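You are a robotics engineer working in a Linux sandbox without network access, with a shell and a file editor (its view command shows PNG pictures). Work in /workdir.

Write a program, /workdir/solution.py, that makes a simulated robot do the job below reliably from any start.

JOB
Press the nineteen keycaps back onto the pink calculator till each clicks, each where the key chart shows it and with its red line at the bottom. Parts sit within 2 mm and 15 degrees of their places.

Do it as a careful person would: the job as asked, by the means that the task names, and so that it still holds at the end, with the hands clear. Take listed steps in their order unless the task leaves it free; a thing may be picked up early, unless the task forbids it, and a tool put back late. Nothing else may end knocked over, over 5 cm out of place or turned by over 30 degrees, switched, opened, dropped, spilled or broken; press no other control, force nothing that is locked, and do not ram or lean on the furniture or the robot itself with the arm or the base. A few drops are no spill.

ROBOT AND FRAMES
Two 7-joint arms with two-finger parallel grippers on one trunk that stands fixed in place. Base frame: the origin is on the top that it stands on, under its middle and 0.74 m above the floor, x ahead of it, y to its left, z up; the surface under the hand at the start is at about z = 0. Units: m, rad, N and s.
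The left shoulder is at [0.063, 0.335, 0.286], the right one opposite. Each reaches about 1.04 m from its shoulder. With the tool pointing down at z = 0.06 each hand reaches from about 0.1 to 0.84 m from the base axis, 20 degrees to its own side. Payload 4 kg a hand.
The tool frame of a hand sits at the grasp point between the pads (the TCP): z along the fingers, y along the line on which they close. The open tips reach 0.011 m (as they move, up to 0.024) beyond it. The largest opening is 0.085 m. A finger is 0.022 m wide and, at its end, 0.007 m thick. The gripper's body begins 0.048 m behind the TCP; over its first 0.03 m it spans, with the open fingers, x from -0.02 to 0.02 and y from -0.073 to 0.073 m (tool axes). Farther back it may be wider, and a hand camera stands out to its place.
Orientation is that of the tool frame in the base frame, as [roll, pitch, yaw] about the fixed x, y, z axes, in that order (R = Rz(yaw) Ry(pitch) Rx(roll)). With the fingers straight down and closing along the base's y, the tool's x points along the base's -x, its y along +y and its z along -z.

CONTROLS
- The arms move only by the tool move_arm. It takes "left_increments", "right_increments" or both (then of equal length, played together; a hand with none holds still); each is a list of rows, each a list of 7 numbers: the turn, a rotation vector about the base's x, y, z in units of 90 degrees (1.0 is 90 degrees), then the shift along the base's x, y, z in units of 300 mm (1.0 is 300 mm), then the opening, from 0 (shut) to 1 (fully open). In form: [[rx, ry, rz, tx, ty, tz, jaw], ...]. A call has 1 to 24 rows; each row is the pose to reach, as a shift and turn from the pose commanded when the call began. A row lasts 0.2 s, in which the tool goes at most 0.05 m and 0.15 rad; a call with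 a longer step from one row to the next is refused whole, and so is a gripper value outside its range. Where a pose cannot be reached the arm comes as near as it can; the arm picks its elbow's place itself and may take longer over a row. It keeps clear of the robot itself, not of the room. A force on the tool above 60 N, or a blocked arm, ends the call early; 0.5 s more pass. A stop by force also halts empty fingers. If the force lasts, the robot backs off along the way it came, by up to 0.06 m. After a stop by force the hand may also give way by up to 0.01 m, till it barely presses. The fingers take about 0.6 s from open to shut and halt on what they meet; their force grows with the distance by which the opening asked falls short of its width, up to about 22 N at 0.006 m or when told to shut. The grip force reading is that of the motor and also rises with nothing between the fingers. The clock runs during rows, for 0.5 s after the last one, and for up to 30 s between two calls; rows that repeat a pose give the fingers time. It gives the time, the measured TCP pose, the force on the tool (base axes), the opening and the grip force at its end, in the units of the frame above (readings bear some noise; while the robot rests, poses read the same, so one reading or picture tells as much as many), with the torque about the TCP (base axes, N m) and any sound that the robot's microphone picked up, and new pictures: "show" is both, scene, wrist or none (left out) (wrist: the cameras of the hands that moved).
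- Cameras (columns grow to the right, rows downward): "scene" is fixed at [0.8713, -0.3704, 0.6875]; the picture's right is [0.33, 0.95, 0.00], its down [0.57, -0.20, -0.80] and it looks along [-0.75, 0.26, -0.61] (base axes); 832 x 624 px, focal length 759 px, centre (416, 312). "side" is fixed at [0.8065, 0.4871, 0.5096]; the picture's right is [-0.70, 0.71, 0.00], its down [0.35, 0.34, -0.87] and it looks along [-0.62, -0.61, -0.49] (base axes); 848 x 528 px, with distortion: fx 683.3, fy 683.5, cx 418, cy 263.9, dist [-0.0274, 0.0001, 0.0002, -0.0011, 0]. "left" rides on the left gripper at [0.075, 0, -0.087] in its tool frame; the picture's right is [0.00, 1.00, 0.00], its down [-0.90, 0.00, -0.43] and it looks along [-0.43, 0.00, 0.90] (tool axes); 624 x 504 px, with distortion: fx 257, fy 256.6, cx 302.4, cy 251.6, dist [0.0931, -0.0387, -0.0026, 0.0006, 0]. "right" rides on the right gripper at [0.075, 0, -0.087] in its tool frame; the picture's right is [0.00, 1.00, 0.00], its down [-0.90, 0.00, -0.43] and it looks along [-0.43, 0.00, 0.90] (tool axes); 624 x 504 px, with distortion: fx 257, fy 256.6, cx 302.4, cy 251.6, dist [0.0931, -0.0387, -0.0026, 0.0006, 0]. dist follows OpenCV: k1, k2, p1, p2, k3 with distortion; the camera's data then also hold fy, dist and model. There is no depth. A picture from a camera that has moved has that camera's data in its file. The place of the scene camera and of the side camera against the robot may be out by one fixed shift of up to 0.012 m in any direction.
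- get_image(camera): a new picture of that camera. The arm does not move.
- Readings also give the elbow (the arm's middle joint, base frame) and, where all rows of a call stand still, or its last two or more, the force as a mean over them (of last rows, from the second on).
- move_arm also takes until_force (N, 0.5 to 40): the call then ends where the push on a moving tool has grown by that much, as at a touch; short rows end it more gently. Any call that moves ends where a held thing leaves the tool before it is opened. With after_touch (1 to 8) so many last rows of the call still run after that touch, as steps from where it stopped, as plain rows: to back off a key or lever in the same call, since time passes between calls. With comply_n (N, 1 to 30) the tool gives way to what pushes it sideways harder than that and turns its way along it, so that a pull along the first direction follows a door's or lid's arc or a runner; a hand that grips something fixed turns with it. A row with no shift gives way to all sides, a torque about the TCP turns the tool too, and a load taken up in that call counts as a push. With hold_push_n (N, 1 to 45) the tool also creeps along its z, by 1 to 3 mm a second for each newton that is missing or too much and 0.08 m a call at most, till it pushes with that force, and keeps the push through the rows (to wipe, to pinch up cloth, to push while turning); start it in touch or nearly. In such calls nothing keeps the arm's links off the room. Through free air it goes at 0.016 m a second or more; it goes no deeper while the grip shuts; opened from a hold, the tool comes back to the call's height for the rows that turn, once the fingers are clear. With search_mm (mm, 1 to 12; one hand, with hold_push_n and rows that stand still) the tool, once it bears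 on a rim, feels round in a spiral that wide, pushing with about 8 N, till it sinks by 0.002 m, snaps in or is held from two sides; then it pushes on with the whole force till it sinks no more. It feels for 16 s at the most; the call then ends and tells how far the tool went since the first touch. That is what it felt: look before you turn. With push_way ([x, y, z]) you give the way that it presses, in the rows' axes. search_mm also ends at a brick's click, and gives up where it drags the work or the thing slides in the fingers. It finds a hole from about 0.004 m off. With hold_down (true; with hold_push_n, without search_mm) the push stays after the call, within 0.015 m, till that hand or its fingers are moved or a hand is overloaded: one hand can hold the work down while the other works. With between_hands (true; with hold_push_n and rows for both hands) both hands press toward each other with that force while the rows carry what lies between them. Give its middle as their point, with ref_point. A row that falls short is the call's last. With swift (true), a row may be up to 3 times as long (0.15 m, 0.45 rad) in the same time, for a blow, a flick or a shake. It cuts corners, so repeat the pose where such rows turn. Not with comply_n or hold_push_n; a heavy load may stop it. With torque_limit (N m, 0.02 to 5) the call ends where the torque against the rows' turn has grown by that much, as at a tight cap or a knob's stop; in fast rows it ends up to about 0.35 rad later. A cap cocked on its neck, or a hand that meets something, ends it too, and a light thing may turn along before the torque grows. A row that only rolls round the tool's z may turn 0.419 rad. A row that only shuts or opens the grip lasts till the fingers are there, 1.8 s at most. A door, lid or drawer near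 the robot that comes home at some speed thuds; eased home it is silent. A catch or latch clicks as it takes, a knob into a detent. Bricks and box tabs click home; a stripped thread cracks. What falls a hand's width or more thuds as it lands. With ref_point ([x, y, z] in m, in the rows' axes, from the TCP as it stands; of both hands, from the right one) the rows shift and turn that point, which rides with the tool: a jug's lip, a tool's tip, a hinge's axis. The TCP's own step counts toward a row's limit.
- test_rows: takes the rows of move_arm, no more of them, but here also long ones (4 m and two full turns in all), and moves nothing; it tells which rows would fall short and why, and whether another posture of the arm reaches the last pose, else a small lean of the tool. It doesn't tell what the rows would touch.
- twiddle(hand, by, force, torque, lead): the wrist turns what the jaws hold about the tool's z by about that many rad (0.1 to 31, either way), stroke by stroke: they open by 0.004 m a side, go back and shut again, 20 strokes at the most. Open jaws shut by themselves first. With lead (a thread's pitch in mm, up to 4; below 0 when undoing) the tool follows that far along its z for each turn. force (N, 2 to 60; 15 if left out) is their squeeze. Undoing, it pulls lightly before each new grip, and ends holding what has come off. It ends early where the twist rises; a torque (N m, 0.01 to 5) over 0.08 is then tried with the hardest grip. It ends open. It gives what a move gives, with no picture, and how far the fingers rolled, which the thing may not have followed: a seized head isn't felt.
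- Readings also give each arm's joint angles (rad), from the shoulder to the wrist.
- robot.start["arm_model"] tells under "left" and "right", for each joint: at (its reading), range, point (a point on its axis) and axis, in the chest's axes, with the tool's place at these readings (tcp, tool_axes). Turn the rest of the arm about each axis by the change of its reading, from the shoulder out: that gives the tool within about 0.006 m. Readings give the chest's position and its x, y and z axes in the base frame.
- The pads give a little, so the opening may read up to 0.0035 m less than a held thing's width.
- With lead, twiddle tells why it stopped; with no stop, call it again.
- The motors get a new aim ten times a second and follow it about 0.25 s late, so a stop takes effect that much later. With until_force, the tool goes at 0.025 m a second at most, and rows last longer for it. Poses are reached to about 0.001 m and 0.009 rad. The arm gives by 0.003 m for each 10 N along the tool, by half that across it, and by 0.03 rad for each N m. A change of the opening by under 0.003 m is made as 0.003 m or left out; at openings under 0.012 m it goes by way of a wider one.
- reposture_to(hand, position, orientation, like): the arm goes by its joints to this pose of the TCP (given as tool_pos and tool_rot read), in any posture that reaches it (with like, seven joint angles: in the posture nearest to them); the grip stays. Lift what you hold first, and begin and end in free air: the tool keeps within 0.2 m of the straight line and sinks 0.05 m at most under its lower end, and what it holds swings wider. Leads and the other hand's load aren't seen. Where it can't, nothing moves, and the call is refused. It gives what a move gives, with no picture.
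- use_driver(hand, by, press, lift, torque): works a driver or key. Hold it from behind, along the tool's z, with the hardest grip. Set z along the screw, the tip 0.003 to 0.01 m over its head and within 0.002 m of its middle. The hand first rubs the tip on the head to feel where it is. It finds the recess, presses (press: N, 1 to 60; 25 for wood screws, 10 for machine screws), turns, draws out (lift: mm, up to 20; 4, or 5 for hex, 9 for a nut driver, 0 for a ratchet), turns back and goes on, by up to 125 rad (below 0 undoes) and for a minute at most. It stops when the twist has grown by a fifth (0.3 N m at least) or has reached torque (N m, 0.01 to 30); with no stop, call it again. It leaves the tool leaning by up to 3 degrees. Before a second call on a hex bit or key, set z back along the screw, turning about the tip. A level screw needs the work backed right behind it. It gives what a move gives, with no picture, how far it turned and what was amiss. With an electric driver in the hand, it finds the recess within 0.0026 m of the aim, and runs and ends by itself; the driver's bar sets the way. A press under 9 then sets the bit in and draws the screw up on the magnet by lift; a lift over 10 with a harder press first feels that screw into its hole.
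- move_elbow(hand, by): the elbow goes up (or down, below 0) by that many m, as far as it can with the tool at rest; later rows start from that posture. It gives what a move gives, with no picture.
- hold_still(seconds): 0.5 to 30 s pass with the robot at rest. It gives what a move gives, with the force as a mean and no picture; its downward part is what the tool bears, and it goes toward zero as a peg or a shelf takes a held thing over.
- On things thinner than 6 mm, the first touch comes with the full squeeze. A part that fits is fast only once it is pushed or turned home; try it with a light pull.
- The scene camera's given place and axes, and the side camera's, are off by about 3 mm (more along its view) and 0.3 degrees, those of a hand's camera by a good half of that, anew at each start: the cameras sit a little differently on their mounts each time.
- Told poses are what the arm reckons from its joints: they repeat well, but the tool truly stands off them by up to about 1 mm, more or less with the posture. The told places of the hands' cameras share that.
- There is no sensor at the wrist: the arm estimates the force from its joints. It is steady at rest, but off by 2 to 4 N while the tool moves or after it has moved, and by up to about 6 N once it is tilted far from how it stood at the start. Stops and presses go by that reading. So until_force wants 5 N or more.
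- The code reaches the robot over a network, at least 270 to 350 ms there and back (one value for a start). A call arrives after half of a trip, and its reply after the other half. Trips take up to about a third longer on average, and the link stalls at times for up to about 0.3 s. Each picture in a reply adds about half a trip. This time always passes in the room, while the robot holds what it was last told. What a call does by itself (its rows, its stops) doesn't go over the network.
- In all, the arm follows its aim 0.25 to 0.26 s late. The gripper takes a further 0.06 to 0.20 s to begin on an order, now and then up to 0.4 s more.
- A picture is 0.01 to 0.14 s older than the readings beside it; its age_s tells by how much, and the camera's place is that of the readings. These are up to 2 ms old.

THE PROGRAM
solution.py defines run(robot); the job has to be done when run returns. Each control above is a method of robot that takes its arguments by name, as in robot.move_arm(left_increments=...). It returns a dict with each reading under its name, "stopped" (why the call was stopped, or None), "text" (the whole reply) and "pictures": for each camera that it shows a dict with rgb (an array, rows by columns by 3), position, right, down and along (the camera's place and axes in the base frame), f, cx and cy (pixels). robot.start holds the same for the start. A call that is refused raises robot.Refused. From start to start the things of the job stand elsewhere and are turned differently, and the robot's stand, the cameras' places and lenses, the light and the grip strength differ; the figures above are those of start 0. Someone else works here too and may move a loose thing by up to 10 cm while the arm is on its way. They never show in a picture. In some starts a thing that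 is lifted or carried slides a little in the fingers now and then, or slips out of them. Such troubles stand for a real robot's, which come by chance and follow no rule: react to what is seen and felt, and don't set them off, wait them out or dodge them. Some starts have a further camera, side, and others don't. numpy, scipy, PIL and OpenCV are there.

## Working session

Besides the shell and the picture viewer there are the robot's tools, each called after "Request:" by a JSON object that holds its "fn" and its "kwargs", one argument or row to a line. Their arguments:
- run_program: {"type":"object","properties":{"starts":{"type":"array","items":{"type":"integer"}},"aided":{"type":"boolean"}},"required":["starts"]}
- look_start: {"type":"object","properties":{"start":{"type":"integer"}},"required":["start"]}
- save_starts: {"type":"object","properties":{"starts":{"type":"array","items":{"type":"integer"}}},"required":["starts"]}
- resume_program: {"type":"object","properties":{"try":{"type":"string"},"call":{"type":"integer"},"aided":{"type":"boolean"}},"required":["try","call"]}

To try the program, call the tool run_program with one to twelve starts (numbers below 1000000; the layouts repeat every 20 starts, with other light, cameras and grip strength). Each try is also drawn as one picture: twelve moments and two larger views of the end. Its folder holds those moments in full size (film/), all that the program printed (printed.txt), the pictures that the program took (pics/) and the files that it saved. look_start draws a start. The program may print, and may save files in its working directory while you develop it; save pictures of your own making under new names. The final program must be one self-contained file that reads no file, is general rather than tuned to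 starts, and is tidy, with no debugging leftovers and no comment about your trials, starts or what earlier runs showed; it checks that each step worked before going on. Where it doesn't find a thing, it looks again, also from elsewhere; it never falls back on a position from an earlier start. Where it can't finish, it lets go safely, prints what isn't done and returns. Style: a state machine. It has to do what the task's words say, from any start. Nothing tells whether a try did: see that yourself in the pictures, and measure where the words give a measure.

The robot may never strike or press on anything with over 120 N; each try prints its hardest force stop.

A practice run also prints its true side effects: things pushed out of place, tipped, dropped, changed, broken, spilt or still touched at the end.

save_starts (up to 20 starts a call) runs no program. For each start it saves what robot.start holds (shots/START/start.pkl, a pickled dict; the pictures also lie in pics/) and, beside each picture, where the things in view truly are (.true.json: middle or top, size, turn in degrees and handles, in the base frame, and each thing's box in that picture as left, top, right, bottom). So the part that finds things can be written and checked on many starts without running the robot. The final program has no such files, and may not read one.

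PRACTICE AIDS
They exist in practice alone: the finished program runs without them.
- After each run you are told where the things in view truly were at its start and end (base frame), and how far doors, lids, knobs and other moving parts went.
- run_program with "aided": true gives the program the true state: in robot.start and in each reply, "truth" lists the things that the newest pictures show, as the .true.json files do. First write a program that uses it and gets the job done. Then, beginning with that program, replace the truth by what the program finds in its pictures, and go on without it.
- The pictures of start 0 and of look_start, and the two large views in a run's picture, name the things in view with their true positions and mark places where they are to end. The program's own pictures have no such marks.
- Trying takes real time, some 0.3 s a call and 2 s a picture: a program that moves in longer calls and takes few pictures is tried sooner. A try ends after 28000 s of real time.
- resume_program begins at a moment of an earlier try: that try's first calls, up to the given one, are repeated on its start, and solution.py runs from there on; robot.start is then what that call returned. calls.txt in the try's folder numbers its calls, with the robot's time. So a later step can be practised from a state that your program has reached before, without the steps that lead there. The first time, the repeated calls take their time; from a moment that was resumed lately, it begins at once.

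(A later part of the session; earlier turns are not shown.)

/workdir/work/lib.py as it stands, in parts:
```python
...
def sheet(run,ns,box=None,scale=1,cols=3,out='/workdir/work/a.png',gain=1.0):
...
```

Request:
{"fn": "run_program", "kwargs": {
  "starts": [45,47,48,49,50,51,52,53,54,55]
}}

```text
start 45: the program ran to its end; ended at 798 s after 459 calls; force stops 0; side effects: none; picture: runs/028_start45/film.png
truly, at the start (base frame, m): desk calculator middle [0.274, -0.133, 0.018], turned -91.0 degrees; keycap middle [0.217, -0.257, 0.006], turned -175.0 degrees; keycap middle [0.296, 0.006, 0.006], turned -143.0 degrees; keycap middle [0.214, 0.048, 0.006], turned -115.0 degrees; keycap middle [0.304, -0.248, 0.006], turned -85.0 degrees; keycap middle [0.222, 0.109, 0.006], turned -103.0 degrees; keycap middle [0.219, 0.005, 0.006], turned -167.0 degrees; keycap middle [0.338, 0.184, 0.006], turned -24.0 degrees; keycap middle [0.348, -0.252, 0.006], turned -55.0 degrees; keycap middle [0.344, 0.017, 0.006], turned -166.0 degrees; keycap middle [0.33, 0.106, 0.006], turned -79.0 degrees; keycap middle [0.269, 0.052, 0.006], turned -61.0 degrees; keycap middle [0.219, -0.32, 0.006], turned -28.0 degrees; keycap middle [0.213, 0.17, 0.006], turned 4.0 degrees; keycap middle [0.336, -0.405, 0.006], turned 99.0 degrees; keycap middle [0.258, -0.246, 0.006], turned 7.0 degrees
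truly, at the end (base frame, m): desk calculator middle [0.271, -0.135, 0.018], turned -92.0 degrees; keycap middle [0.291, -0.109, 0.026], turned -92.0 degrees; keycap middle [0.29, -0.136, 0.026], turned -94.0 degrees; keycap middle [0.289, -0.162, 0.026], turned -93.0 degrees; keycap middle [0.288, -0.189, 0.026], turned -91.0 degrees; keycap middle [0.266, -0.08, 0.026], turned -94.0 degrees; keycap middle [0.265, -0.107, 0.026], turned -91.0 degrees; keycap middle [0.263, -0.134, 0.026], turned -93.0 degrees; keycap middle [0.262, -0.161, 0.026], turned -90.0 degrees; keycap middle [0.261, -0.188, 0.026], turned -93.0 degrees; keycap middle [0.239, -0.079, 0.026], turned -93.0 degrees; keycap middle [0.238, -0.106, 0.026], turned -92.0 degrees; keycap middle [0.236, -0.133, 0.026], turned -91.0 degrees; keycap middle [0.235, -0.16, 0.026], turned -98.0 degrees; keycap middle [0.234, -0.187, 0.026], turned -95.0 degrees; keycap middle [0.212, -0.078, 0.026], turned -92.0 degrees
All caps have clicked home and match the chart.

start 47: the program ran to its end; ended at 689 s after 398 calls; force stops 0; side effects: none; picture: runs/028_start47/film.png
truly, at the start (base frame, m): desk calculator middle [0.211, 0.017, 0.018], turned -90.0 degrees; keycap middle [0.188, -0.099, 0.006], turned -83.0 degrees; keycap middle [0.235, 0.135, 0.006], turned -134.0 degrees; keycap middle [0.269, 0.258, 0.006], turned -54.0 degrees; keycap middle [0.301, -0.108, 0.006], turned -107.0 degrees; keycap middle [0.165, 0.221, 0.006], turned -36.0 degrees; keycap middle [0.158, 0.134, 0.006], turned -113.0 degrees; keycap middle [0.258, 0.356, 0.006], turned 127.0 degrees; keycap middle [0.186, -0.176, 0.006], turned -56.0 degrees; keycap middle [0.286, 0.143,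 0.006], turned -3.0 degrees; keycap middle [0.29, 0.188, 0.006], turned 102.0 degrees; keycap middle [0.251, 0.214, 0.006], turned -91.0 degrees; keycap middle [0.168, -0.219, 0.006], turned -150.0 degrees; keycap middle [0.194, 0.262, 0.006], turned -96.0 degrees; keycap middle [0.319, -0.218, 0.006], turned -94.0 degrees; keycap middle [0.239, -0.102, 0.006], turned -105.0 degrees
truly, at the end (base frame, m): desk calculator middle [0.21, 0.017, 0.018], turned -90.0 degrees; keycap middle [0.229, 0.043, 0.026], turned -91.0 degrees; keycap middle [0.229, 0.016, 0.026], turned -91.0 degrees; keycap middle [0.229, -0.011, 0.026], turned -92.0 degrees; keycap middle [0.229, -0.038, 0.026], turned -91.0 degrees; keycap middle [0.202, 0.071, 0.026], turned -88.0 degrees; keycap middle [0.202, 0.044, 0.026], turned -92.0 degrees; keycap middle [0.202, 0.017, 0.026], turned -91.0 degrees; keycap middle [0.202, -0.01, 0.026], turned -92.0 degrees; keycap middle [0.202, -0.037, 0.026], turned -90.0 degrees; keycap middle [0.175, 0.071, 0.026], turned -91.0 degrees; keycap middle [0.175, 0.044, 0.026], turned -88.0 degrees; keycap middle [0.175, 0.017, 0.026], turned -90.0 degrees; keycap middle [0.175, -0.01, 0.026], turned -92.0 degrees; keycap middle [0.175, -0.037, 0.026], turned -90.0 degrees; keycap middle [0.148, 0.071, 0.026], turned -90.0 degrees
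All caps have clicked home and match the chart.

start 48: the program ran to its end; ended at 733 s after 427 calls; force stops 0; side effects: none; picture: runs/028_start48/film.png
truly, at the start (base frame, m): desk calculator middle [0.231, -0.02, 0.018], turned -91.0 degrees; keycap middle [0.173, -0.151, 0.006], turned -74.0 degrees; keycap middle [0.222, 0.092, 0.006], turned -117.0 degrees; keycap middle [0.155, 0.143, 0.006], turned -97.0 degrees; keycap middle [0.275, -0.168, 0.006], turned 168.0 degrees; keycap middle [0.207, 0.196, 0.006], turned -101.0 degrees; keycap middle [0.159, 0.091, 0.006], turned 160.0 degrees; keycap middle [0.179, 0.287, 0.006], turned -6.0 degrees; keycap middle [0.182, -0.196, 0.006], turned -55.0 degrees; keycap middle [0.262, 0.094, 0.006], turned 100.0 degrees; keycap middle [0.274, 0.155, 0.006], turned -83.0 degrees; keycap middle [0.214, 0.146, 0.006], turned -72.0 degrees; keycap middle [0.173, -0.281, 0.006], turned -104.0 degrees; keycap middle [0.238, 0.29, 0.006], turned 177.0 degrees; keycap middle [0.272, -0.241, 0.006], turned -123.0 degrees; keycap middle [0.222, -0.131, 0.006], turned -160.0 degrees
truly, at the end (base frame, m): desk calculator middle [0.232, -0.019, 0.018], turned -91.0 degrees; keycap middle [0.251, 0.008, 0.026], turned -92.0 degrees; keycap middle [0.251, -0.019, 0.026], turned -90.0 degrees; keycap middle [0.25, -0.046, 0.026], turned -90.0 degrees; keycap middle [0.25, -0.073, 0.026], turned -91.0 degrees; keycap middle [0.224, 0.035, 0.026], turned -91.0 degrees; keycap middle [0.224, 0.008, 0.026], turned -93.0 degrees; keycap middle [0.224, -0.019, 0.026], turned -90.0 degrees; keycap middle [0.223, -0.046, 0.026], turned -91.0 degrees; keycap middle [0.223, -0.073, 0.026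], turned -91.0 degrees; keycap middle [0.197, 0.035, 0.026], turned -88.0 degrees; keycap middle [0.197, 0.008, 0.026], turned -91.0 degrees; keycap middle [0.197, -0.019, 0.026], turned -90.0 degrees; keycap middle [0.196, -0.046, 0.026], turned -90.0 degrees; keycap middle [0.196, -0.073, 0.026], turned -89.0 degrees; keycap middle [0.17, 0.036, 0.026], turned -90.0 degrees
solution.py:468: RuntimeWarning: invalid value encountered in divide
  pixel = np.array([(weight * u).sum(), (weight * v).sum()]) / weight.sum()
  r = _umath_linalg.det(a, signature=signature)
All caps have clicked home and match the chart.

start 49: the program ran to its end; ended at 571 s after 365 calls; force stops 0; side effects: none; picture: runs/028_start49/film.png
truly, at the start (base frame, m): desk calculator middle [0.222, 0.02, 0.018], turned -87.0 degrees; keycap middle [0.162, -0.087, 0.006], turned -93.0 degrees; keycap middle [0.242, 0.164, 0.006], turned -100.0 degrees; keycap middle [0.183, 0.202, 0.006], turned -85.0 degrees; keycap middle [0.288, -0.123, 0.006], turned -98.0 degrees; keycap middle [0.28, 0.217, 0.006], turned 16.0 degrees; keycap middle [0.198, 0.161, 0.006], turned -103.0 degrees; keycap middle [0.182, 0.325, 0.006], turned -117.0 degrees; keycap middle [0.155, -0.138, 0.006], turned -32.0 degrees; keycap middle [0.286, 0.127, 0.006], turned 64.0 degrees; keycap middle [0.325, 0.205, 0.006], turned -30.0 degrees; keycap middle [0.226, 0.209, 0.006], turned -90.0 degrees; keycap middle [0.179, -0.212, 0.006], turned -53.0 degrees; keycap middle [0.214, 0.261, 0.006], turned -72.0 degrees; keycap middle [0.318, -0.164, 0.006], turned -107.0 degrees; keycap middle [0.242, -0.099, 0.006], turned -107.0 degrees
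truly, at the end (base frame, m): desk calculator middle [0.226, 0.017, 0.018], turned -86.0 degrees; keycap middle [0.243, 0.046, 0.026], turned -86.0 degrees; keycap middle [0.245, 0.019, 0.026], turned -85.0 degrees; keycap middle [0.246, -0.008, 0.026], turned -87.0 degrees; keycap middle [0.248, -0.035, 0.026], turned -88.0 degrees; keycap middle [0.214, 0.071, 0.026], turned -86.0 degrees; keycap middle [0.216, 0.044, 0.026], turned -85.0 degrees; keycap middle [0.218, 0.017, 0.026], turned -87.0 degrees; keycap middle [0.219, -0.01, 0.026], turned -87.0 degrees; keycap middle [0.221, -0.037, 0.026], turned -87.0 degrees; keycap middle [0.187, 0.069, 0.026], turned -86.0 degrees; keycap middle [0.189, 0.042, 0.026], turned -87.0 degrees; keycap middle [0.191, 0.015, 0.026], turned -87.0 degrees; keycap middle [0.192, -0.012, 0.026], turned -85.0 degrees; keycap middle [0.194, -0.039, 0.026], turned -87.0 degrees; keycap middle [0.16, 0.067, 0.026], turned -86.0 degrees
All caps have clicked home and match the chart.

start 50: the program ran to its end; ended at 660 s after 392 calls; force stops 0; side effects: none; picture: runs/028_start50/film.png
truly, at the start (base frame, m): desk calculator middle [0.22, 0.032, 0.018], turned -90.0 degrees; keycap middle [0.287, -0.145, 0.006], turned -62.0 degrees; keycap middle [0.235, 0.149, 0.006], turned -130.0 degrees; keycap middle [0.191, 0.214, 0.006], turned -80.0 degrees; keycap middle [0.273, -0.096, 0.006], turned -93.0 degrees; keycap middle [0.157, 0.264, 0.006], turned -119.0 degrees; keycap middle [0.155, 0.155, 0.006], turned -106.0 degrees; keycap middle [0.232, 0.319, 0.006], turned 115.0 degrees; keycap middle [0.179, -0.136, 0.006], turned -61.0 degrees; keycap middle [0.29, 0.158, 0.006], turned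 -54.0 degrees; keycap middle [0.28, 0.209, 0.006], turned -85.0 degrees; keycap middle [0.23, 0.197, 0.006], turned -88.0 degrees; keycap middle [0.21, -0.198, 0.006], turned -70.0 degrees; keycap middle [0.318, 0.248, 0.006], turned 176.0 degrees; keycap middle [0.323, -0.215, 0.006], turned -90.0 degrees; keycap middle [0.224, -0.102, 0.006], turned -95.0 degrees
truly, at the end (base frame, m): desk calculator middle [0.22, 0.03, 0.018], turned -90.0 degrees; keycap middle [0.239, 0.057, 0.026], turned -89.0 degrees; keycap middle [0.239, 0.03, 0.026], turned -90.0 degrees; keycap middle [0.239, 0.003, 0.026], turned -90.0 degrees; keycap middle [0.239, -0.024, 0.026], turned -89.0 degrees; keycap middle [0.211, 0.084, 0.026], turned -90.0 degrees; keycap middle [0.212, 0.057, 0.026], turned -90.0 degrees; keycap middle [0.212, 0.03, 0.026], turned -89.0 degrees; keycap middle [0.212, 0.003, 0.026], turned -92.0 degrees; keycap middle [0.212, -0.024, 0.026], turned -90.0 degrees; keycap middle [0.184, 0.084, 0.026], turned -90.0 degrees; keycap middle [0.185, 0.057, 0.026], turned -89.0 degrees; keycap middle [0.185, 0.03, 0.026], turned -91.0 degrees; keycap middle [0.185, 0.003, 0.026], turned -90.0 degrees; keycap middle [0.185, -0.024, 0.026], turned -91.0 degrees; keycap middle [0.157, 0.084, 0.026], turned -89.0 degrees
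All caps have clicked home and match the chart.

start 51: the program ran to its end; ended at 1038 s after 555 calls; force stops 0; side effects: none; picture: runs/028_start51/film.png
truly, at the start (base frame, m): desk calculator middle [0.23, 0.03, 0.018], turned -90.0 degrees; keycap middle [0.167, -0.089, 0.006], turned -94.0 degrees; keycap middle [0.237, 0.142, 0.006], turned -28.0 degrees; keycap middle [0.18, 0.202, 0.006], turned -93.0 degrees; keycap middle [0.289, -0.083, 0.006], turned 165.0 degrees; keycap middle [0.167, 0.275, 0.006], turned -124.0 degrees; keycap middle [0.161, 0.149, 0.006], turned -95.0 degrees; keycap middle [0.224, 0.367, 0.006], turned 153.0 degrees; keycap middle [0.158, -0.169, 0.006], turned -67.0 degrees; keycap middle [0.296, 0.134, 0.006], turned 161.0 degrees; keycap middle [0.32, 0.219, 0.006], turned -106.0 degrees; keycap middle [0.247, 0.2, 0.006], turned -71.0 degrees; keycap middle [0.191, -0.221, 0.006], turned 179.0 degrees; keycap middle [0.241, 0.274, 0.006], turned -100.0 degrees; keycap middle [0.298, -0.187, 0.006], turned 134.0 degrees; keycap middle [0.206, -0.082, 0.006], turned -84.0 degrees
truly, at the end (base frame, m): desk calculator middle [0.229, 0.029, 0.018], turned -90.0 degrees; keycap middle [0.247, 0.056, 0.026], turned -89.0 degrees; keycap middle [0.248, 0.029, 0.026], turned -89.0 degrees; keycap middle [0.248, 0.002, 0.026], turned -89.0 degrees; keycap middle [0.248, -0.025, 0.026], turned -91.0 degrees; keycap middle [0.22, 0.083, 0.026], turned -88.0 degrees; keycap middle [0.22, 0.056, 0.026], turned -89.0 degrees; keycap middle [0.221, 0.029, 0.026], turned -90.0 degrees; keycap middle [0.221, 0.002, 0.026], turned -92.0 degrees; keycap middle [0.221, -0.025, 0.026], turned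 -89.0 degrees; keycap middle [0.193, 0.083, 0.026], turned -88.0 degrees; keycap middle [0.193, 0.056, 0.026], turned -89.0 degrees; keycap middle [0.194, 0.029, 0.026], turned -88.0 degrees; keycap middle [0.194, 0.002, 0.026], turned -90.0 degrees; keycap middle [0.194, -0.025, 0.026], turned -90.0 degrees; keycap middle [0.166, 0.082, 0.026], turned -87.0 degrees
All caps have clicked home and match the chart.

start 52: the program ran to its end; ended at 655 s after 405 calls; force stops 0; side effects: none; picture: runs/028_start52/film.png
truly, at the start (base frame, m): desk calculator middle [0.281, -0.031, 0.018], turned -92.0 degrees; keycap middle [0.226, -0.159, 0.006], turned 27.0 degrees; keycap middle [0.338, 0.144, 0.006], turned -123.0 degrees; keycap middle [0.208, 0.149, 0.006], turned -80.0 degrees; keycap middle [0.344, -0.147, 0.006], turned -94.0 degrees; keycap middle [0.271, 0.111, 0.006], turned 73.0 degrees; keycap middle [0.219, 0.088, 0.006], turned -100.0 degrees; keycap middle [0.316, 0.279, 0.006], turned -33.0 degrees; keycap middle [0.231, -0.216, 0.006], turned 89.0 degrees; keycap middle [0.328, 0.087, 0.006], turned -108.0 degrees; keycap middle [0.388, 0.123, 0.006], turned -132.0 degrees; keycap middle [0.224, 0.19, 0.006], turned -70.0 degrees; keycap middle [0.33, -0.198, 0.006], turned -22.0 degrees; keycap middle [0.281, 0.158, 0.006], turned -70.0 degrees; keycap middle [0.352, -0.284, 0.006], turned 62.0 degrees; keycap middle [0.306, -0.152, 0.006], turned -105.0 degrees
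truly, at the end (base frame, m): desk calculator middle [0.281, -0.03, 0.018], turned -93.0 degrees; keycap middle [0.301, -0.004, 0.026], turned -94.0 degrees; keycap middle [0.3, -0.031, 0.026], turned -92.0 degrees; keycap middle [0.298, -0.058, 0.026], turned -94.0 degrees; keycap middle [0.297, -0.085, 0.026], turned -92.0 degrees; keycap middle [0.275, 0.024, 0.026], turned -94.0 degrees; keycap middle [0.274, -0.003, 0.026], turned -95.0 degrees; keycap middle [0.273, -0.03, 0.026], turned -92.0 degrees; keycap middle [0.271, -0.057, 0.026], turned -93.0 degrees; keycap middle [0.27, -0.084, 0.026], turned -92.0 degrees; keycap middle [0.248, 0.025, 0.026], turned -93.0 degrees; keycap middle [0.247, -0.002, 0.026], turned -95.0 degrees; keycap middle [0.246, -0.029, 0.026], turned -91.0 degrees; keycap middle [0.244, -0.056, 0.026], turned -94.0 degrees; keycap middle [0.243, -0.083, 0.026], turned -95.0 degrees; keycap middle [0.221, 0.027, 0.026], turned -94.0 degrees
All caps have clicked home and match the chart.

start 53: the program ran to its end; ended at 678 s after 394 calls; force stops 0; side effects: none; picture: runs/028_start53/film.png
truly, at the start (base frame, m): desk calculator middle [0.266, 0.038, 0.018], turned -92.0 degrees; keycap middle [0.225, -0.085, 0.006], turned -103.0 degrees; keycap middle [0.274, 0.146, 0.006], turned -123.0 degrees; keycap middle [0.291, 0.232, 0.006], turned 92.0 degrees; keycap middle [0.349, -0.073, 0.006], turned -98.0 degrees; keycap middle [0.223, 0.25, 0.006], turned -95.0 degrees; keycap middle [0.23, 0.148, 0.006], turned -115.0 degrees; keycap middle [0.215, 0.309, 0.006], turned -19.0 degrees; keycap middle [0.229, -0.135, 0.006], turned 21.0 degrees; keycap middle [0.321, 0.155, 0.006], turned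 -55.0 degrees; keycap middle [0.361, 0.202, 0.006], turned -32.0 degrees; keycap middle [0.25, 0.211, 0.006], turned 79.0 degrees; keycap middle [0.244, -0.183, 0.006], turned -10.0 degrees; keycap middle [0.279, 0.284, 0.006], turned 113.0 degrees; keycap middle [0.36, -0.209, 0.006], turned -12.0 degrees; keycap middle [0.274, -0.085, 0.006], turned -102.0 degrees
truly, at the end (base frame, m): desk calculator middle [0.265, 0.04, 0.018], turned -93.0 degrees; keycap middle [0.285, 0.066, 0.026], turned -94.0 degrees; keycap middle [0.284, 0.039, 0.026], turned -94.0 degrees; keycap middle [0.283, 0.012, 0.026], turned -94.0 degrees; keycap middle [0.281, -0.015, 0.026], turned -92.0 degrees; keycap middle [0.26, 0.095, 0.026], turned -92.0 degrees; keycap middle [0.258, 0.068, 0.026], turned -92.0 degrees; keycap middle [0.257, 0.041, 0.026], turned -92.0 degrees; keycap middle [0.256, 0.014, 0.026], turned -94.0 degrees; keycap middle [0.254, -0.013, 0.026], turned -92.0 degrees; keycap middle [0.233, 0.096, 0.026], turned -92.0 degrees; keycap middle [0.231, 0.069, 0.026], turned -92.0 degrees; keycap middle [0.23, 0.042, 0.026], turned -93.0 degrees; keycap middle [0.229, 0.015, 0.026], turned -92.0 degrees; keycap middle [0.227, -0.012, 0.026], turned -94.0 degrees; keycap middle [0.206, 0.097, 0.026], turned -91.0 degrees
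All caps have clicked home and match the chart.

start 54: the program ran to its end; ended at 650 s after 389 calls; force stops 0; side effects: none; picture: runs/028_start54/film.png
truly, at the start (base frame, m): desk calculator middle [0.225, 0.025, 0.018], turned -97.0 degrees; keycap middle [0.182, -0.098, 0.006], turned -102.0 degrees; keycap middle [0.228, 0.154, 0.006], turned -127.0 degrees; keycap middle [0.179, 0.208, 0.006], turned -70.0 degrees; keycap middle [0.27, -0.094, 0.006], turned -96.0 degrees; keycap middle [0.18, 0.266, 0.006], turned -106.0 degrees; keycap middle [0.179, 0.14, 0.006], turned -124.0 degrees; keycap middle [0.301, 0.342, 0.006], turned -34.0 degrees; keycap middle [0.176, -0.145, 0.006], turned -126.0 degrees; keycap middle [0.272, 0.164, 0.006], turned -59.0 degrees; keycap middle [0.325, 0.216, 0.006], turned -67.0 degrees; keycap middle [0.22, 0.204, 0.006], turned -72.0 degrees; keycap middle [0.158, -0.23, 0.006], turned -137.0 degrees; keycap middle [0.236, 0.273, 0.006], turned 128.0 degrees; keycap middle [0.269, -0.233, 0.006], turned -176.0 degrees; keycap middle [0.225, -0.092, 0.006], turned -107.0 degrees
truly, at the end (base frame, m): desk calculator middle [0.223, 0.026, 0.018], turned -97.0 degrees; keycap middle [0.246, 0.051, 0.026], turned -99.0 degrees; keycap middle [0.242, 0.024, 0.026], turned -98.0 degrees; keycap middle [0.239, -0.003, 0.026], turned -98.0 degrees; keycap middle [0.235, -0.03, 0.026], turned -98.0 degrees; keycap middle [0.222, 0.081, 0.026], turned -98.0 degrees; keycap middle [0.219, 0.054, 0.026], turned -98.0 degrees; keycap middle [0.215, 0.027, 0.026], turned -97.0 degrees; keycap middle [0.212, 0.001, 0.026], turned -99.0 degrees; keycap middle [0.209, -0.026, 0.026],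 turned -96.0 degrees; keycap middle [0.195, 0.084, 0.026], turned -96.0 degrees; keycap middle [0.192, 0.057, 0.026], turned -97.0 degrees; keycap middle [0.189, 0.031, 0.026], turned -98.0 degrees; keycap middle [0.185, 0.004, 0.026], turned -97.0 degrees; keycap middle [0.182, -0.023, 0.026], turned -93.0 degrees; keycap middle [0.169, 0.088, 0.026], turned -96.0 degrees
All caps have clicked home and match the chart.

start 55: the program ran to its end; ended at 653 s after 385 calls; force stops 0; side effects: none; picture: runs/028_start55/film.png
truly, at the start (base frame, m): desk calculator middle [0.28, -0.02, 0.018], turned -90.0 degrees; keycap middle [0.206, -0.127, 0.006], turned -96.0 degrees; keycap middle [0.278, 0.1, 0.006], turned -122.0 degrees; keycap middle [0.213, 0.153, 0.006], turned -87.0 degrees; keycap middle [0.323, -0.126, 0.006], turned -143.0 degrees; keycap middle [0.232, 0.239, 0.006], turned -142.0 degrees; keycap middle [0.23, 0.092, 0.006], turned -100.0 degrees; keycap middle [0.256, 0.348, 0.006], turned -111.0 degrees; keycap middle [0.206, -0.188, 0.006], turned -30.0 degrees; keycap middle [0.341, 0.105, 0.006], turned -58.0 degrees; keycap middle [0.374, 0.171, 0.006], turned -59.0 degrees; keycap middle [0.289, 0.167, 0.006], turned -94.0 degrees; keycap middle [0.362, -0.291, 0.006], turned -28.0 degrees; keycap middle [0.228, 0.196, 0.006], turned 77.0 degrees; keycap middle [0.358, -0.239, 0.006], turned -71.0 degrees; keycap middle [0.277, -0.139, 0.006], turned -106.0 degrees
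truly, at the end (base frame, m): desk calculator middle [0.282, -0.019, 0.018], turned -88.0 degrees; keycap middle [0.3, 0.008, 0.026], turned -88.0 degrees; keycap middle [0.301, -0.019, 0.026], turned -83.0 degrees; keycap middle [0.302, -0.046, 0.026], turned -88.0 degrees; keycap middle [0.303, -0.073, 0.026], turned -89.0 degrees; keycap middle [0.272, 0.034, 0.026], turned -87.0 degrees; keycap middle [0.273, 0.007, 0.026], turned -88.0 degrees; keycap middle [0.274, -0.02, 0.026], turned -88.0 degrees; keycap middle [0.275, -0.047, 0.026], turned -89.0 degrees; keycap middle [0.276, -0.074, 0.026], turned -85.0 degrees; keycap middle [0.245, 0.033, 0.026], turned -84.0 degrees; keycap middle [0.246, 0.006, 0.026], turned -87.0 degrees; keycap middle [0.247, -0.021, 0.026], turned -89.0 degrees; keycap middle [0.248, -0.048, 0.026], turned -87.0 degrees; keycap middle [0.249, -0.075, 0.026], turned -88.0 degrees; keycap middle [0.218, 0.032, 0.026], turned -87.0 degrees
All caps have clicked home and match the chart.
```

```bash
cd /workdir; cp solution.py work/solution_028.py; python3 work/odd.py 028 75 | grep -v "reposture\|approach>choose" | cut -c1-140 | sed 's/ | #/ #/; s/ \[[^]]*\] tw/ tw/'
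```

```text
== 028_start45 23
 151.0 r rests [(0.17, 2.3, -6)] #31 tw5.15 op25.6 key 2 D 17 2
 151.0 r check_seat>examine #31 tw5.15 op25.6 key 2 D 17 2
 162.6 r strays 3 [([299.0, -136.0, 26.0], [0.69, -0.01, 0.72], 1.24)] #34 tw1.83 op29.6 key 2 D 17 2
 162.6 r examine>choose #34 tw1.83 op29.6 key 2 D 17 2
 162.6 r choose>rescue #34 tw1.83 op29.6 key None R 17 2
 174.2 r rescue>set_down #35 tw2.44 ln-0.25 op19.6 key None R 17 2
 225.6 r line_up>set_down #45 tw4.02 op20.0 key 2 D 16 3
 326.1 r miss 0.9 #66 tw4.81 op20.0 key 11 D 13 6
 406.8 l press 0.005 False #80 tw4.83 op0.0 key 17 D 11 8
 408.1 l press 0.008 True #80 tw4.83 op0.0 key 17 D 11 8 snap
 566.2 r miss 1.2 #109 tw1.19 op20.0 key 13 S 5 14
 569.5 r miss 1.1 #110 tw1.19 op20.0 key 13 S 5 14
 586.6 r down [-1.4 -0.3 -0.4] #112 tw1.25 ln-0.25 op30.0 key 14 R 5 15
 589.4 r pick>set_down #112 tw1.30 ln-0.25 op20.0 key 14 R 4 15
 638.1 l press 0.005 False #119 tw5.26 op0.0 key 14 S 4 15
 639.4 l press 0.008 True #119 tw5.26 op0.0 key 14 S 4 15 snap
 663.6 l press 0.005 False #124 tw4.72 op0.0 key 8 S 3 16
 664.8 l press 0.008 True #124 tw4.72 op0.0 key 8 S 3 16 snap
 689.1 l miss 1.0 #128 tw0.62 op20.0 key 6 S 2 17
 740.9 r pick>set_down #135 tw1.59 ln0.70 op20.0 key 18 R 0 19
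790.2 final n=20 wrong=[] maxoff=0.3 maxturn=6
== 028_start47 9
 231.1 l line_up>set_down #47 tw1.19 op20.1 key 10 D 12 7
 466.7 r pick>set_down #88 tw1.07 ln-0.25 op19.5 key 7 R 5 14
 497.0 r miss 1.0 #94 tw4.71 op20.1 key 7 D 5 14
 521.7 r pick>set_down #97 tw4.48 ln-0.50 op20.1 key 14 R 4 15
 626.5 r held 16 0.98 [-0.1 -0.3] -14.2 #117 tw0.68 op20.1 key 16 S 1 18
 626.5 r line_up>carry #117 tw0.68 op20.1 key 16 S 1 18
682.8 final n=20 wrong=[] maxoff=0.4 maxturn=3
== 028_start48 22
 64.9 l mount 2 [-0.1 2. -3.4 2.4 1.1 0.5] #14 tw3.89 op30.8 key 17 D 19 1
 105.8 l line_up>set_down #22 tw1.01 op19.6 key 9 D 17 2
 109.4 l set_down>dropped #22 tw2.39 op0.0 key 9 D 17 2 stopped in row 12 (left hand): the held thing left the tool; the c
 110.4 l dropped>examine #22 tw2.39 op0.0 key 9 D 17 2
 124.3 l strays 3 [([234.0, -43.0, 25.0], [0.47, 0.36, 0.81], 1.31)] #25 tw3.98 op30.0 key 9 D 17 2
 124.3 l examine>choose #25 tw3.98 op30.0 key 9 D 17 2
 124.3 l choose>examine #25 tw3.98 op30.0 key 9 D 17 2
 141.5 l strays 3 [([234.0, -42.0, 26.0], [0.52, 0.28, 0.81], 1.31)] #28 tw2.17 op30.0 key 9 D 17 2
 141.5 l examine>choose #28 tw2.17 op30.0 key 9 D 17 2
 141.5 l choose>rescue #28 tw2.17 op30.0 key None R 17 2
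 153.9 l rescue>set_down #29 tw1.65 ln0.26 op20.0 key None R 17 2
 364.7 l held 12 0.97 [1.8 0. ] 2.0 #69 tw4.57 op19.6 key 12 D 10 9
 364.7 l line_up>set_down #69 tw4.57 op19.6 key 12 D 10 9
 433.9 r held 5 0.98 [ 1.4 -0.5] 6.2 #82 tw5.05 op19.6 key 5 D 9 10
 433.9 r line_up>set_down #82 tw5.05 op19.6 key 5 D 9 10
 483.8 r held 3 0.97 [ 0.4 -0.1] 15.6 #92 tw4.08 op20.0 key 3 D 8 11
 483.8 r line_up>carry #92 tw4.08 op20.0 key 3 D 8 11
 600.8 r miss 0.9 #114 tw0.56 op20.0 key 7 S 4 15
 654.8 r miss 0.9 #124 tw5.74 op20.0 key 16 S 2 17
726.5 final n=20 wrong=[] maxoff=0.3 maxturn=4
== 028_start49 3
564.2 final n=20 wrong=[] maxoff=0.2 maxturn=2
== 028_start50 8
 64.1 l mount 2 [ 0.1 0.3 -4.2 0. 1.9 0.9] #14 tw4.72 op29.5 key 4 D 19 1
 444.5 l pick>set_down #83 tw2.76 ln-0.50 op19.9 key 19 R 5 14
 504.5 r pick>set_down #91 tw4.49 ln-0.50 op19.6 key 14 R 4 15
649.7 final n=19 wrong=[] maxoff=0.2 maxturn=1
654.2 final n=20 wrong=[] maxoff=0.2 maxturn=1
== 028_start51 62
 380.1 r carry>dropped #75 tw2.98 op0.0 key 19 D 7 12 stopped in row 6 (right hand): the held thing left the tool; the 
 381.4 r dropped>examine #75 tw2.98 op0.0 key 19 D 7 12
 383.6 r examine>choose #76 tw2.96 op29.9 key 19 D 8 12
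 459.9 r carry>dropped #89 tw4.31 op0.0 key 14 S 5 14 stopped in row 9 (right hand): the held thing left the tool; th
 460.9 r dropped>examine #89 tw4.31 op0.0 key 14 S 5 14
 472.5 r strays 3 [([331.0, -140.0, 6.0], [0.05, -0.03, -1.0], 0.63)] #92 tw1.03 op29.9 key 14 S 5 14
 472.5 r examine>choose #92 tw1.03 op29.9 key 14 S 5 14
 472.5 r choose>rescue #92 tw1.03 op29.9 key None R 5 14
 489.8 r rescue>set_down #93 tw2.81 ln-0.50 op19.7 key None R 5 14
 507.9 r choose>examine #96 tw1.45 ln0.90 op24.9 key None R 5 14
 525.1 r strays 3 [] #99 tw2.82 op29.6 key None R 5 14
 525.1 r examine>choose #99 tw2.82 op29.6 key None R 5 14
 540.6 r pick>set_down #100 tw3.11 ln0.25 op19.7 key 7 R 4 14
 672.8 l carry>dropped #125 tw3.62 op0.0 key 8 S 0 18 stopped in row 6 (left hand): the held thing left the tool; the co
 674.0 l dropped>examine #125 tw3.62 op0.0 key 8 S 0 18
 688.1 l strays 3 [([209.0, 17.0, 26.0], [0.59, 0.81, -0.03], 0.82)] #128 tw1.87 op29.9 key 8 S 0 18
 688.1 l examine>choose #128 tw1.87 op29.9 key 8 S 0 18
 688.1 l choose>rescue #128 tw1.87 op29.9 key None R 0 18
 700.7 l shut 0.0 #129 tw0.61 op0.0 key None R 0 18
 703.5 l rescue>choose #129 tw0.61 op22.9 key None R 0 18
 703.5 l choose>examine #129 tw0.61 op22.9 key None R 0 18
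 714.6 l strays 3 [([208.0, 14.0, 26.0], [0.6, 0.8, -0.04], 0.84)] #132 tw3.80 op29.9 key None R 0 18
 714.6 l examine>choose #132 tw3.80 op29.9 key None R 0 18
 714.6 l choose>rescue #132 tw3.80 op29.9 key None R 0 18
 724.9 l shut 11.3 #133 tw3.77 op11.3 key None R 0 18
 726.2 l rescue>set_down #133 tw3.77 op11.3 key None R 0 18
 736.7 l choose>examine #135 tw3.80 ln0.25 op16.8 key None R 0 18
 752.0 l strays 3 [([242.0, 108.0, 7.0], [0.0, -0.21, 0.98], 1.04), ([249.0, 70.0, 36.0], [0.05, -0.02, 1.0], 0.81), ([244.0, -95.0, 10.0], 
 752.0 l examine>choose #138 tw2.17 op29.6 key None R 0 18
 752.0 l choose>examine #138 tw2.17 op29.6 key None R 0 18
 772.3 l strays 3 [] #141 tw3.84 op29.6 key None R 0 18
 772.3 l examine>choose #141 tw3.84 op29.6 key None R 0 18
 772.3 l choose>examine #141 tw3.84 op29.6 key None R 0 18
 789.8 l strays 3 [([152.0, -35.0, 7.0], [0.14, 0.04, 0.99], 1.01), ([177.0, -22.0, 38.0], [-0.04, 0.22, 0.98], 0.82)] #144 [254.8 94.9 74
 789.8 l examine>choose #144 tw2.20 op29.6 key None R 1 18
 789.8 l choose>examine #144 tw2.20 op29.6 key None R 1 18
 808.3 l strays 3 [] #147 tw4.00 op29.6 key None R 1 18
 808.3 l examine>choose #147 tw4.00 op29.6 key None R 1 18
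 808.3 l choose>examine #147 tw4.00 op29.6 key None R 1 18
 826.4 l strays 3 [([244.0, -94.0, 10.0], [0.49, 0.87, 0.02], 0.61)] #150 tw2.25 op29.6 key None R 1 18
 826.4 l examine>choose #150 tw2.25 op29.6 key None R 1 18
 826.4 l choose>rescue #150 tw2.25 op29.6 key None R 1 18
 844.9 l rescue>set_down #151 tw5.37 ln-0.25 op20.0 key None R 1 18
 889.2 l choose>search #159 tw5.12 op0.0 0 19
 896.4 l choose>examine #161 tw5.17 op29.9 0 19
 910.8 l strays 3 [] #164 tw1.88 op29.9 0 19
 910.8 l examine>choose #164 tw1.88 op29.9 0 19
 910.8 l choose>examine #164 tw1.88 op29.9 0 19
 932.2 l strays 3 [([181.0, 24.0, 47.0], [0.53, -0.48, -0.7], 0.57), ([296.0, -186.0, 10.0], [0.5, -0.87, -0.02], 0.55)] #167 [ 274.5 -173
 932.2 l examine>choose #167 tw3.79 op29.9 0 19
 932.2 l choose>rescue #167 tw3.79 op29.9 key None R 0 19
 946.4 l shut 11.3 #168 tw4.82 ln0.25 op11.3 key None R 0 19
 948.0 l rescue>set_down #168 tw4.84 ln0.25 op11.3 key None R 0 19
 959.0 l choose>examine #170 tw4.77 op15.9 key None R 0 19
 970.9 l strays 3 [([149.0, -18.0, 10.0], [0.1, 0.03, 0.99], 1.16), ([178.0, -32.0, 36.0], [0.01, 0.03, 1.0], 0.89), ([247.0, 59.0, 43.0], [
 970.9 l examine>choose #173 tw1.58 op29.9 key None R 0 19
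 970.9 l choose>rescue #173 tw1.58 op29.9 key None R 0 19
 987.5 l rescue>set_down #174 tw3.20 ln0.25 op20.0 key None R 0 19
1032.4 final n=20 wrong=[] maxoff=0.3 maxturn=2
== 028_start52 7
 123.8 r held 5 0.98 [0.2 0.6] 8.0 #27 tw5.51 op19.6 key 5 D 16 3
 431.4 l pick>set_down #88 tw1.10 ln-0.25 op20.0 key 14 R 4 15
 458.0 l line_up>set_down #93 tw4.74 op20.0 key 14 S 4 15
 491.4 l line_up>set_down #98 tw5.55 op19.6 key 14 S 4 15
650.0 final n=20 wrong=[] maxoff=0.3 maxturn=2
== 028_start53 7
 92.6 l line_up>find_keyboard #19 tw4.34 op19.6 key 15 D 18 1
 97.8 l find_keyboard>carry #21 tw4.23 op19.6 key 15 D 18 1
 128.8 l line_up>set_down #27 tw1.67 op20.0 key 3 S 17 2
 527.2 r pick>set_down #98 tw4.49 ln-0.49 op20.0 key 14 R 4 15
671.7 final n=20 wrong=[] maxoff=0.3 maxturn=2
== 028_start54 9
 421.2 r pick>set_down #84 tw3.62 ln0.25 op20.0 key 7 R 5 14
 471.1 r pick>set_down #92 tw1.20 ln0.25 op20.0 key 14 R 4 15
 608.8 l shut 0.0 #116 tw4.48 op0.0 key 8 S 1 19
 611.7 l pick>choose #116 tw4.48 op29.9 key 8 S 0 19
 611.7 l choose>examine #116 tw4.48 op29.9 key 8 S 0 19
 618.1 l examine>choose #118 tw2.90 op29.9 key 8 S 1 19
643.7 final n=20 wrong=[] maxoff=0.6 maxturn=5
== 028_start55 11
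 202.9 r held 4 0.96 [ 1.3 -0.1] -0.6 #41 tw4.04 op19.6 key 4 D 13 6
 385.4 r down [0.2 1.3 0.1] #75 tw2.91 op30.0 key 10 S 7 13
 394.6 r miss 1.2 #78 tw2.31 op19.6 key 10 S 6 13
 398.1 r miss 1.2 #79 tw2.31 op19.6 key 10 S 6 13
 418.4 r pick>set_down #81 tw2.67 ln0.25 op19.9 key 7 R 5 14
 467.9 r pick>set_down #89 tw1.66 ln0.70 op19.9 key 12 R 4 15
 554.5 r miss 1.0 #105 tw2.90 op19.9 key 18 S 2 17
642.0 final n=19 wrong=[] maxoff=0.2 maxturn=5
646.5 final n=19 wrong=[] maxoff=0.2 maxturn=5
```

```bash
cd /workdir/work; awk '$1>=138 && $1<=151' ../runs/028_start45/debug.txt | cut -c1-130;  awk '$1>=489 && $1<=512' ../runs/028_start51/debug.txt | cut -c1-130; python3 - <<'E'
from lib import *
sheet('028_start45',[29,30,31],box=(150,100,460,350),scale=2,cols=3,out='/tmp/1.png')
sheet('028_start51',[95,96,97,98,99,167],cols=3,out='/tmp/2.png')
a,b=cv2.imread('/tmp/1.png'),cv2.imread('/tmp/2.png')
cv2.imwrite('a.png',np.vstack([cv2.resize(a,(b.shape[1],a.shape[0])),b]))
E
```

```text
 138.6 r down [-0.1 -0.5 -0.3] | #27 [295.3   5.6   3.2] tw4.01 q7 -0.20 ln-0.00 op30.0 key 2 D 18 2   
 139.9 r shut 20.0 | #28 [295.4   5.7   3.4] tw4.01 q7 -0.20 ln0.00 op20.0 key 2 D 18 2   
 139.9 r held 2 0.99 [-0.4 -0.3] 0.4 | #28 [295.4   5.7   3.4] tw4.01 q7 -0.20 ln0.00 op20.0 key 2 D 17 2   
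 141.2 r carry | #28 [295.7   5.6  48.4] tw4.01 q7 -0.14 ln0.00 op20.0 key 2 D 17 2   
 141.2 r fit True True 20.1 | #28 [295.7   5.6  48.4] tw4.01 q7 -0.14 ln0.00 op20.0 key 2 D 17 2   
 144.0 r line_up | #29 [ 292.4 -133.5   47.7] tw5.14 q7 0.70 ln0.00 op20.0 key 2 D 17 2   
 144.0 r held 2 0.98 [0.  0.1] -0.4 | #29 [ 292.4 -133.5   47.7] tw5.14 q7 0.70 ln0.00 op20.0 key 2 D 17 2   
 144.0 r lower | #29 [ 292.4 -133.5   47.7] tw5.14 q7 0.70 ln0.00 op20.0 key 2 D 17 2   
 147.6 r held 2 0.98 [ 0.  -0.1] 0.1 | #30 [ 292.1 -133.1   26.5] tw5.15 q7 0.66 ln0.00 op20.0 key 2 D 17 2   
 147.6 r miss 0.5 | #30 [ 292.1 -133.1   26.5] tw5.15 q7 0.66 ln0.00 op20.0 key 2 D 17 2   
 151.0 r check_seat | #31 [ 292.2 -133.4   48.4] tw5.15 q7 0.70 ln0.00 op25.6 key 2 D 17 2   
 151.0 r rests [(0.17, 2.3, -6)] | #31 [ 292.2 -133.4   48.4] tw5.15 q7 0.70 ln0.00 op25.6 key 2 D 17 2   
 151.0 r examine | #31 [ 292.2 -133.4   48.4] tw5.15 q7 0.70 ln0.00 op25.6 key 2 D 17 2   
 489.8 r set_down | #93 [ 357.2 -133.4   66. ] tw2.81 q7 -0.42 ln-0.50 op19.7 key None R 5 14   
 507.9 r choose | #96 [ 285.8 -168.    48.4] tw1.45 q7 -2.72 ln0.90 op24.9 key None R 5 14   
 507.9 r examine | #96 [ 285.8 -168.    48.4] tw1.45 q7 -2.72 ln0.90 op24.9 key None R 5 14   
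```

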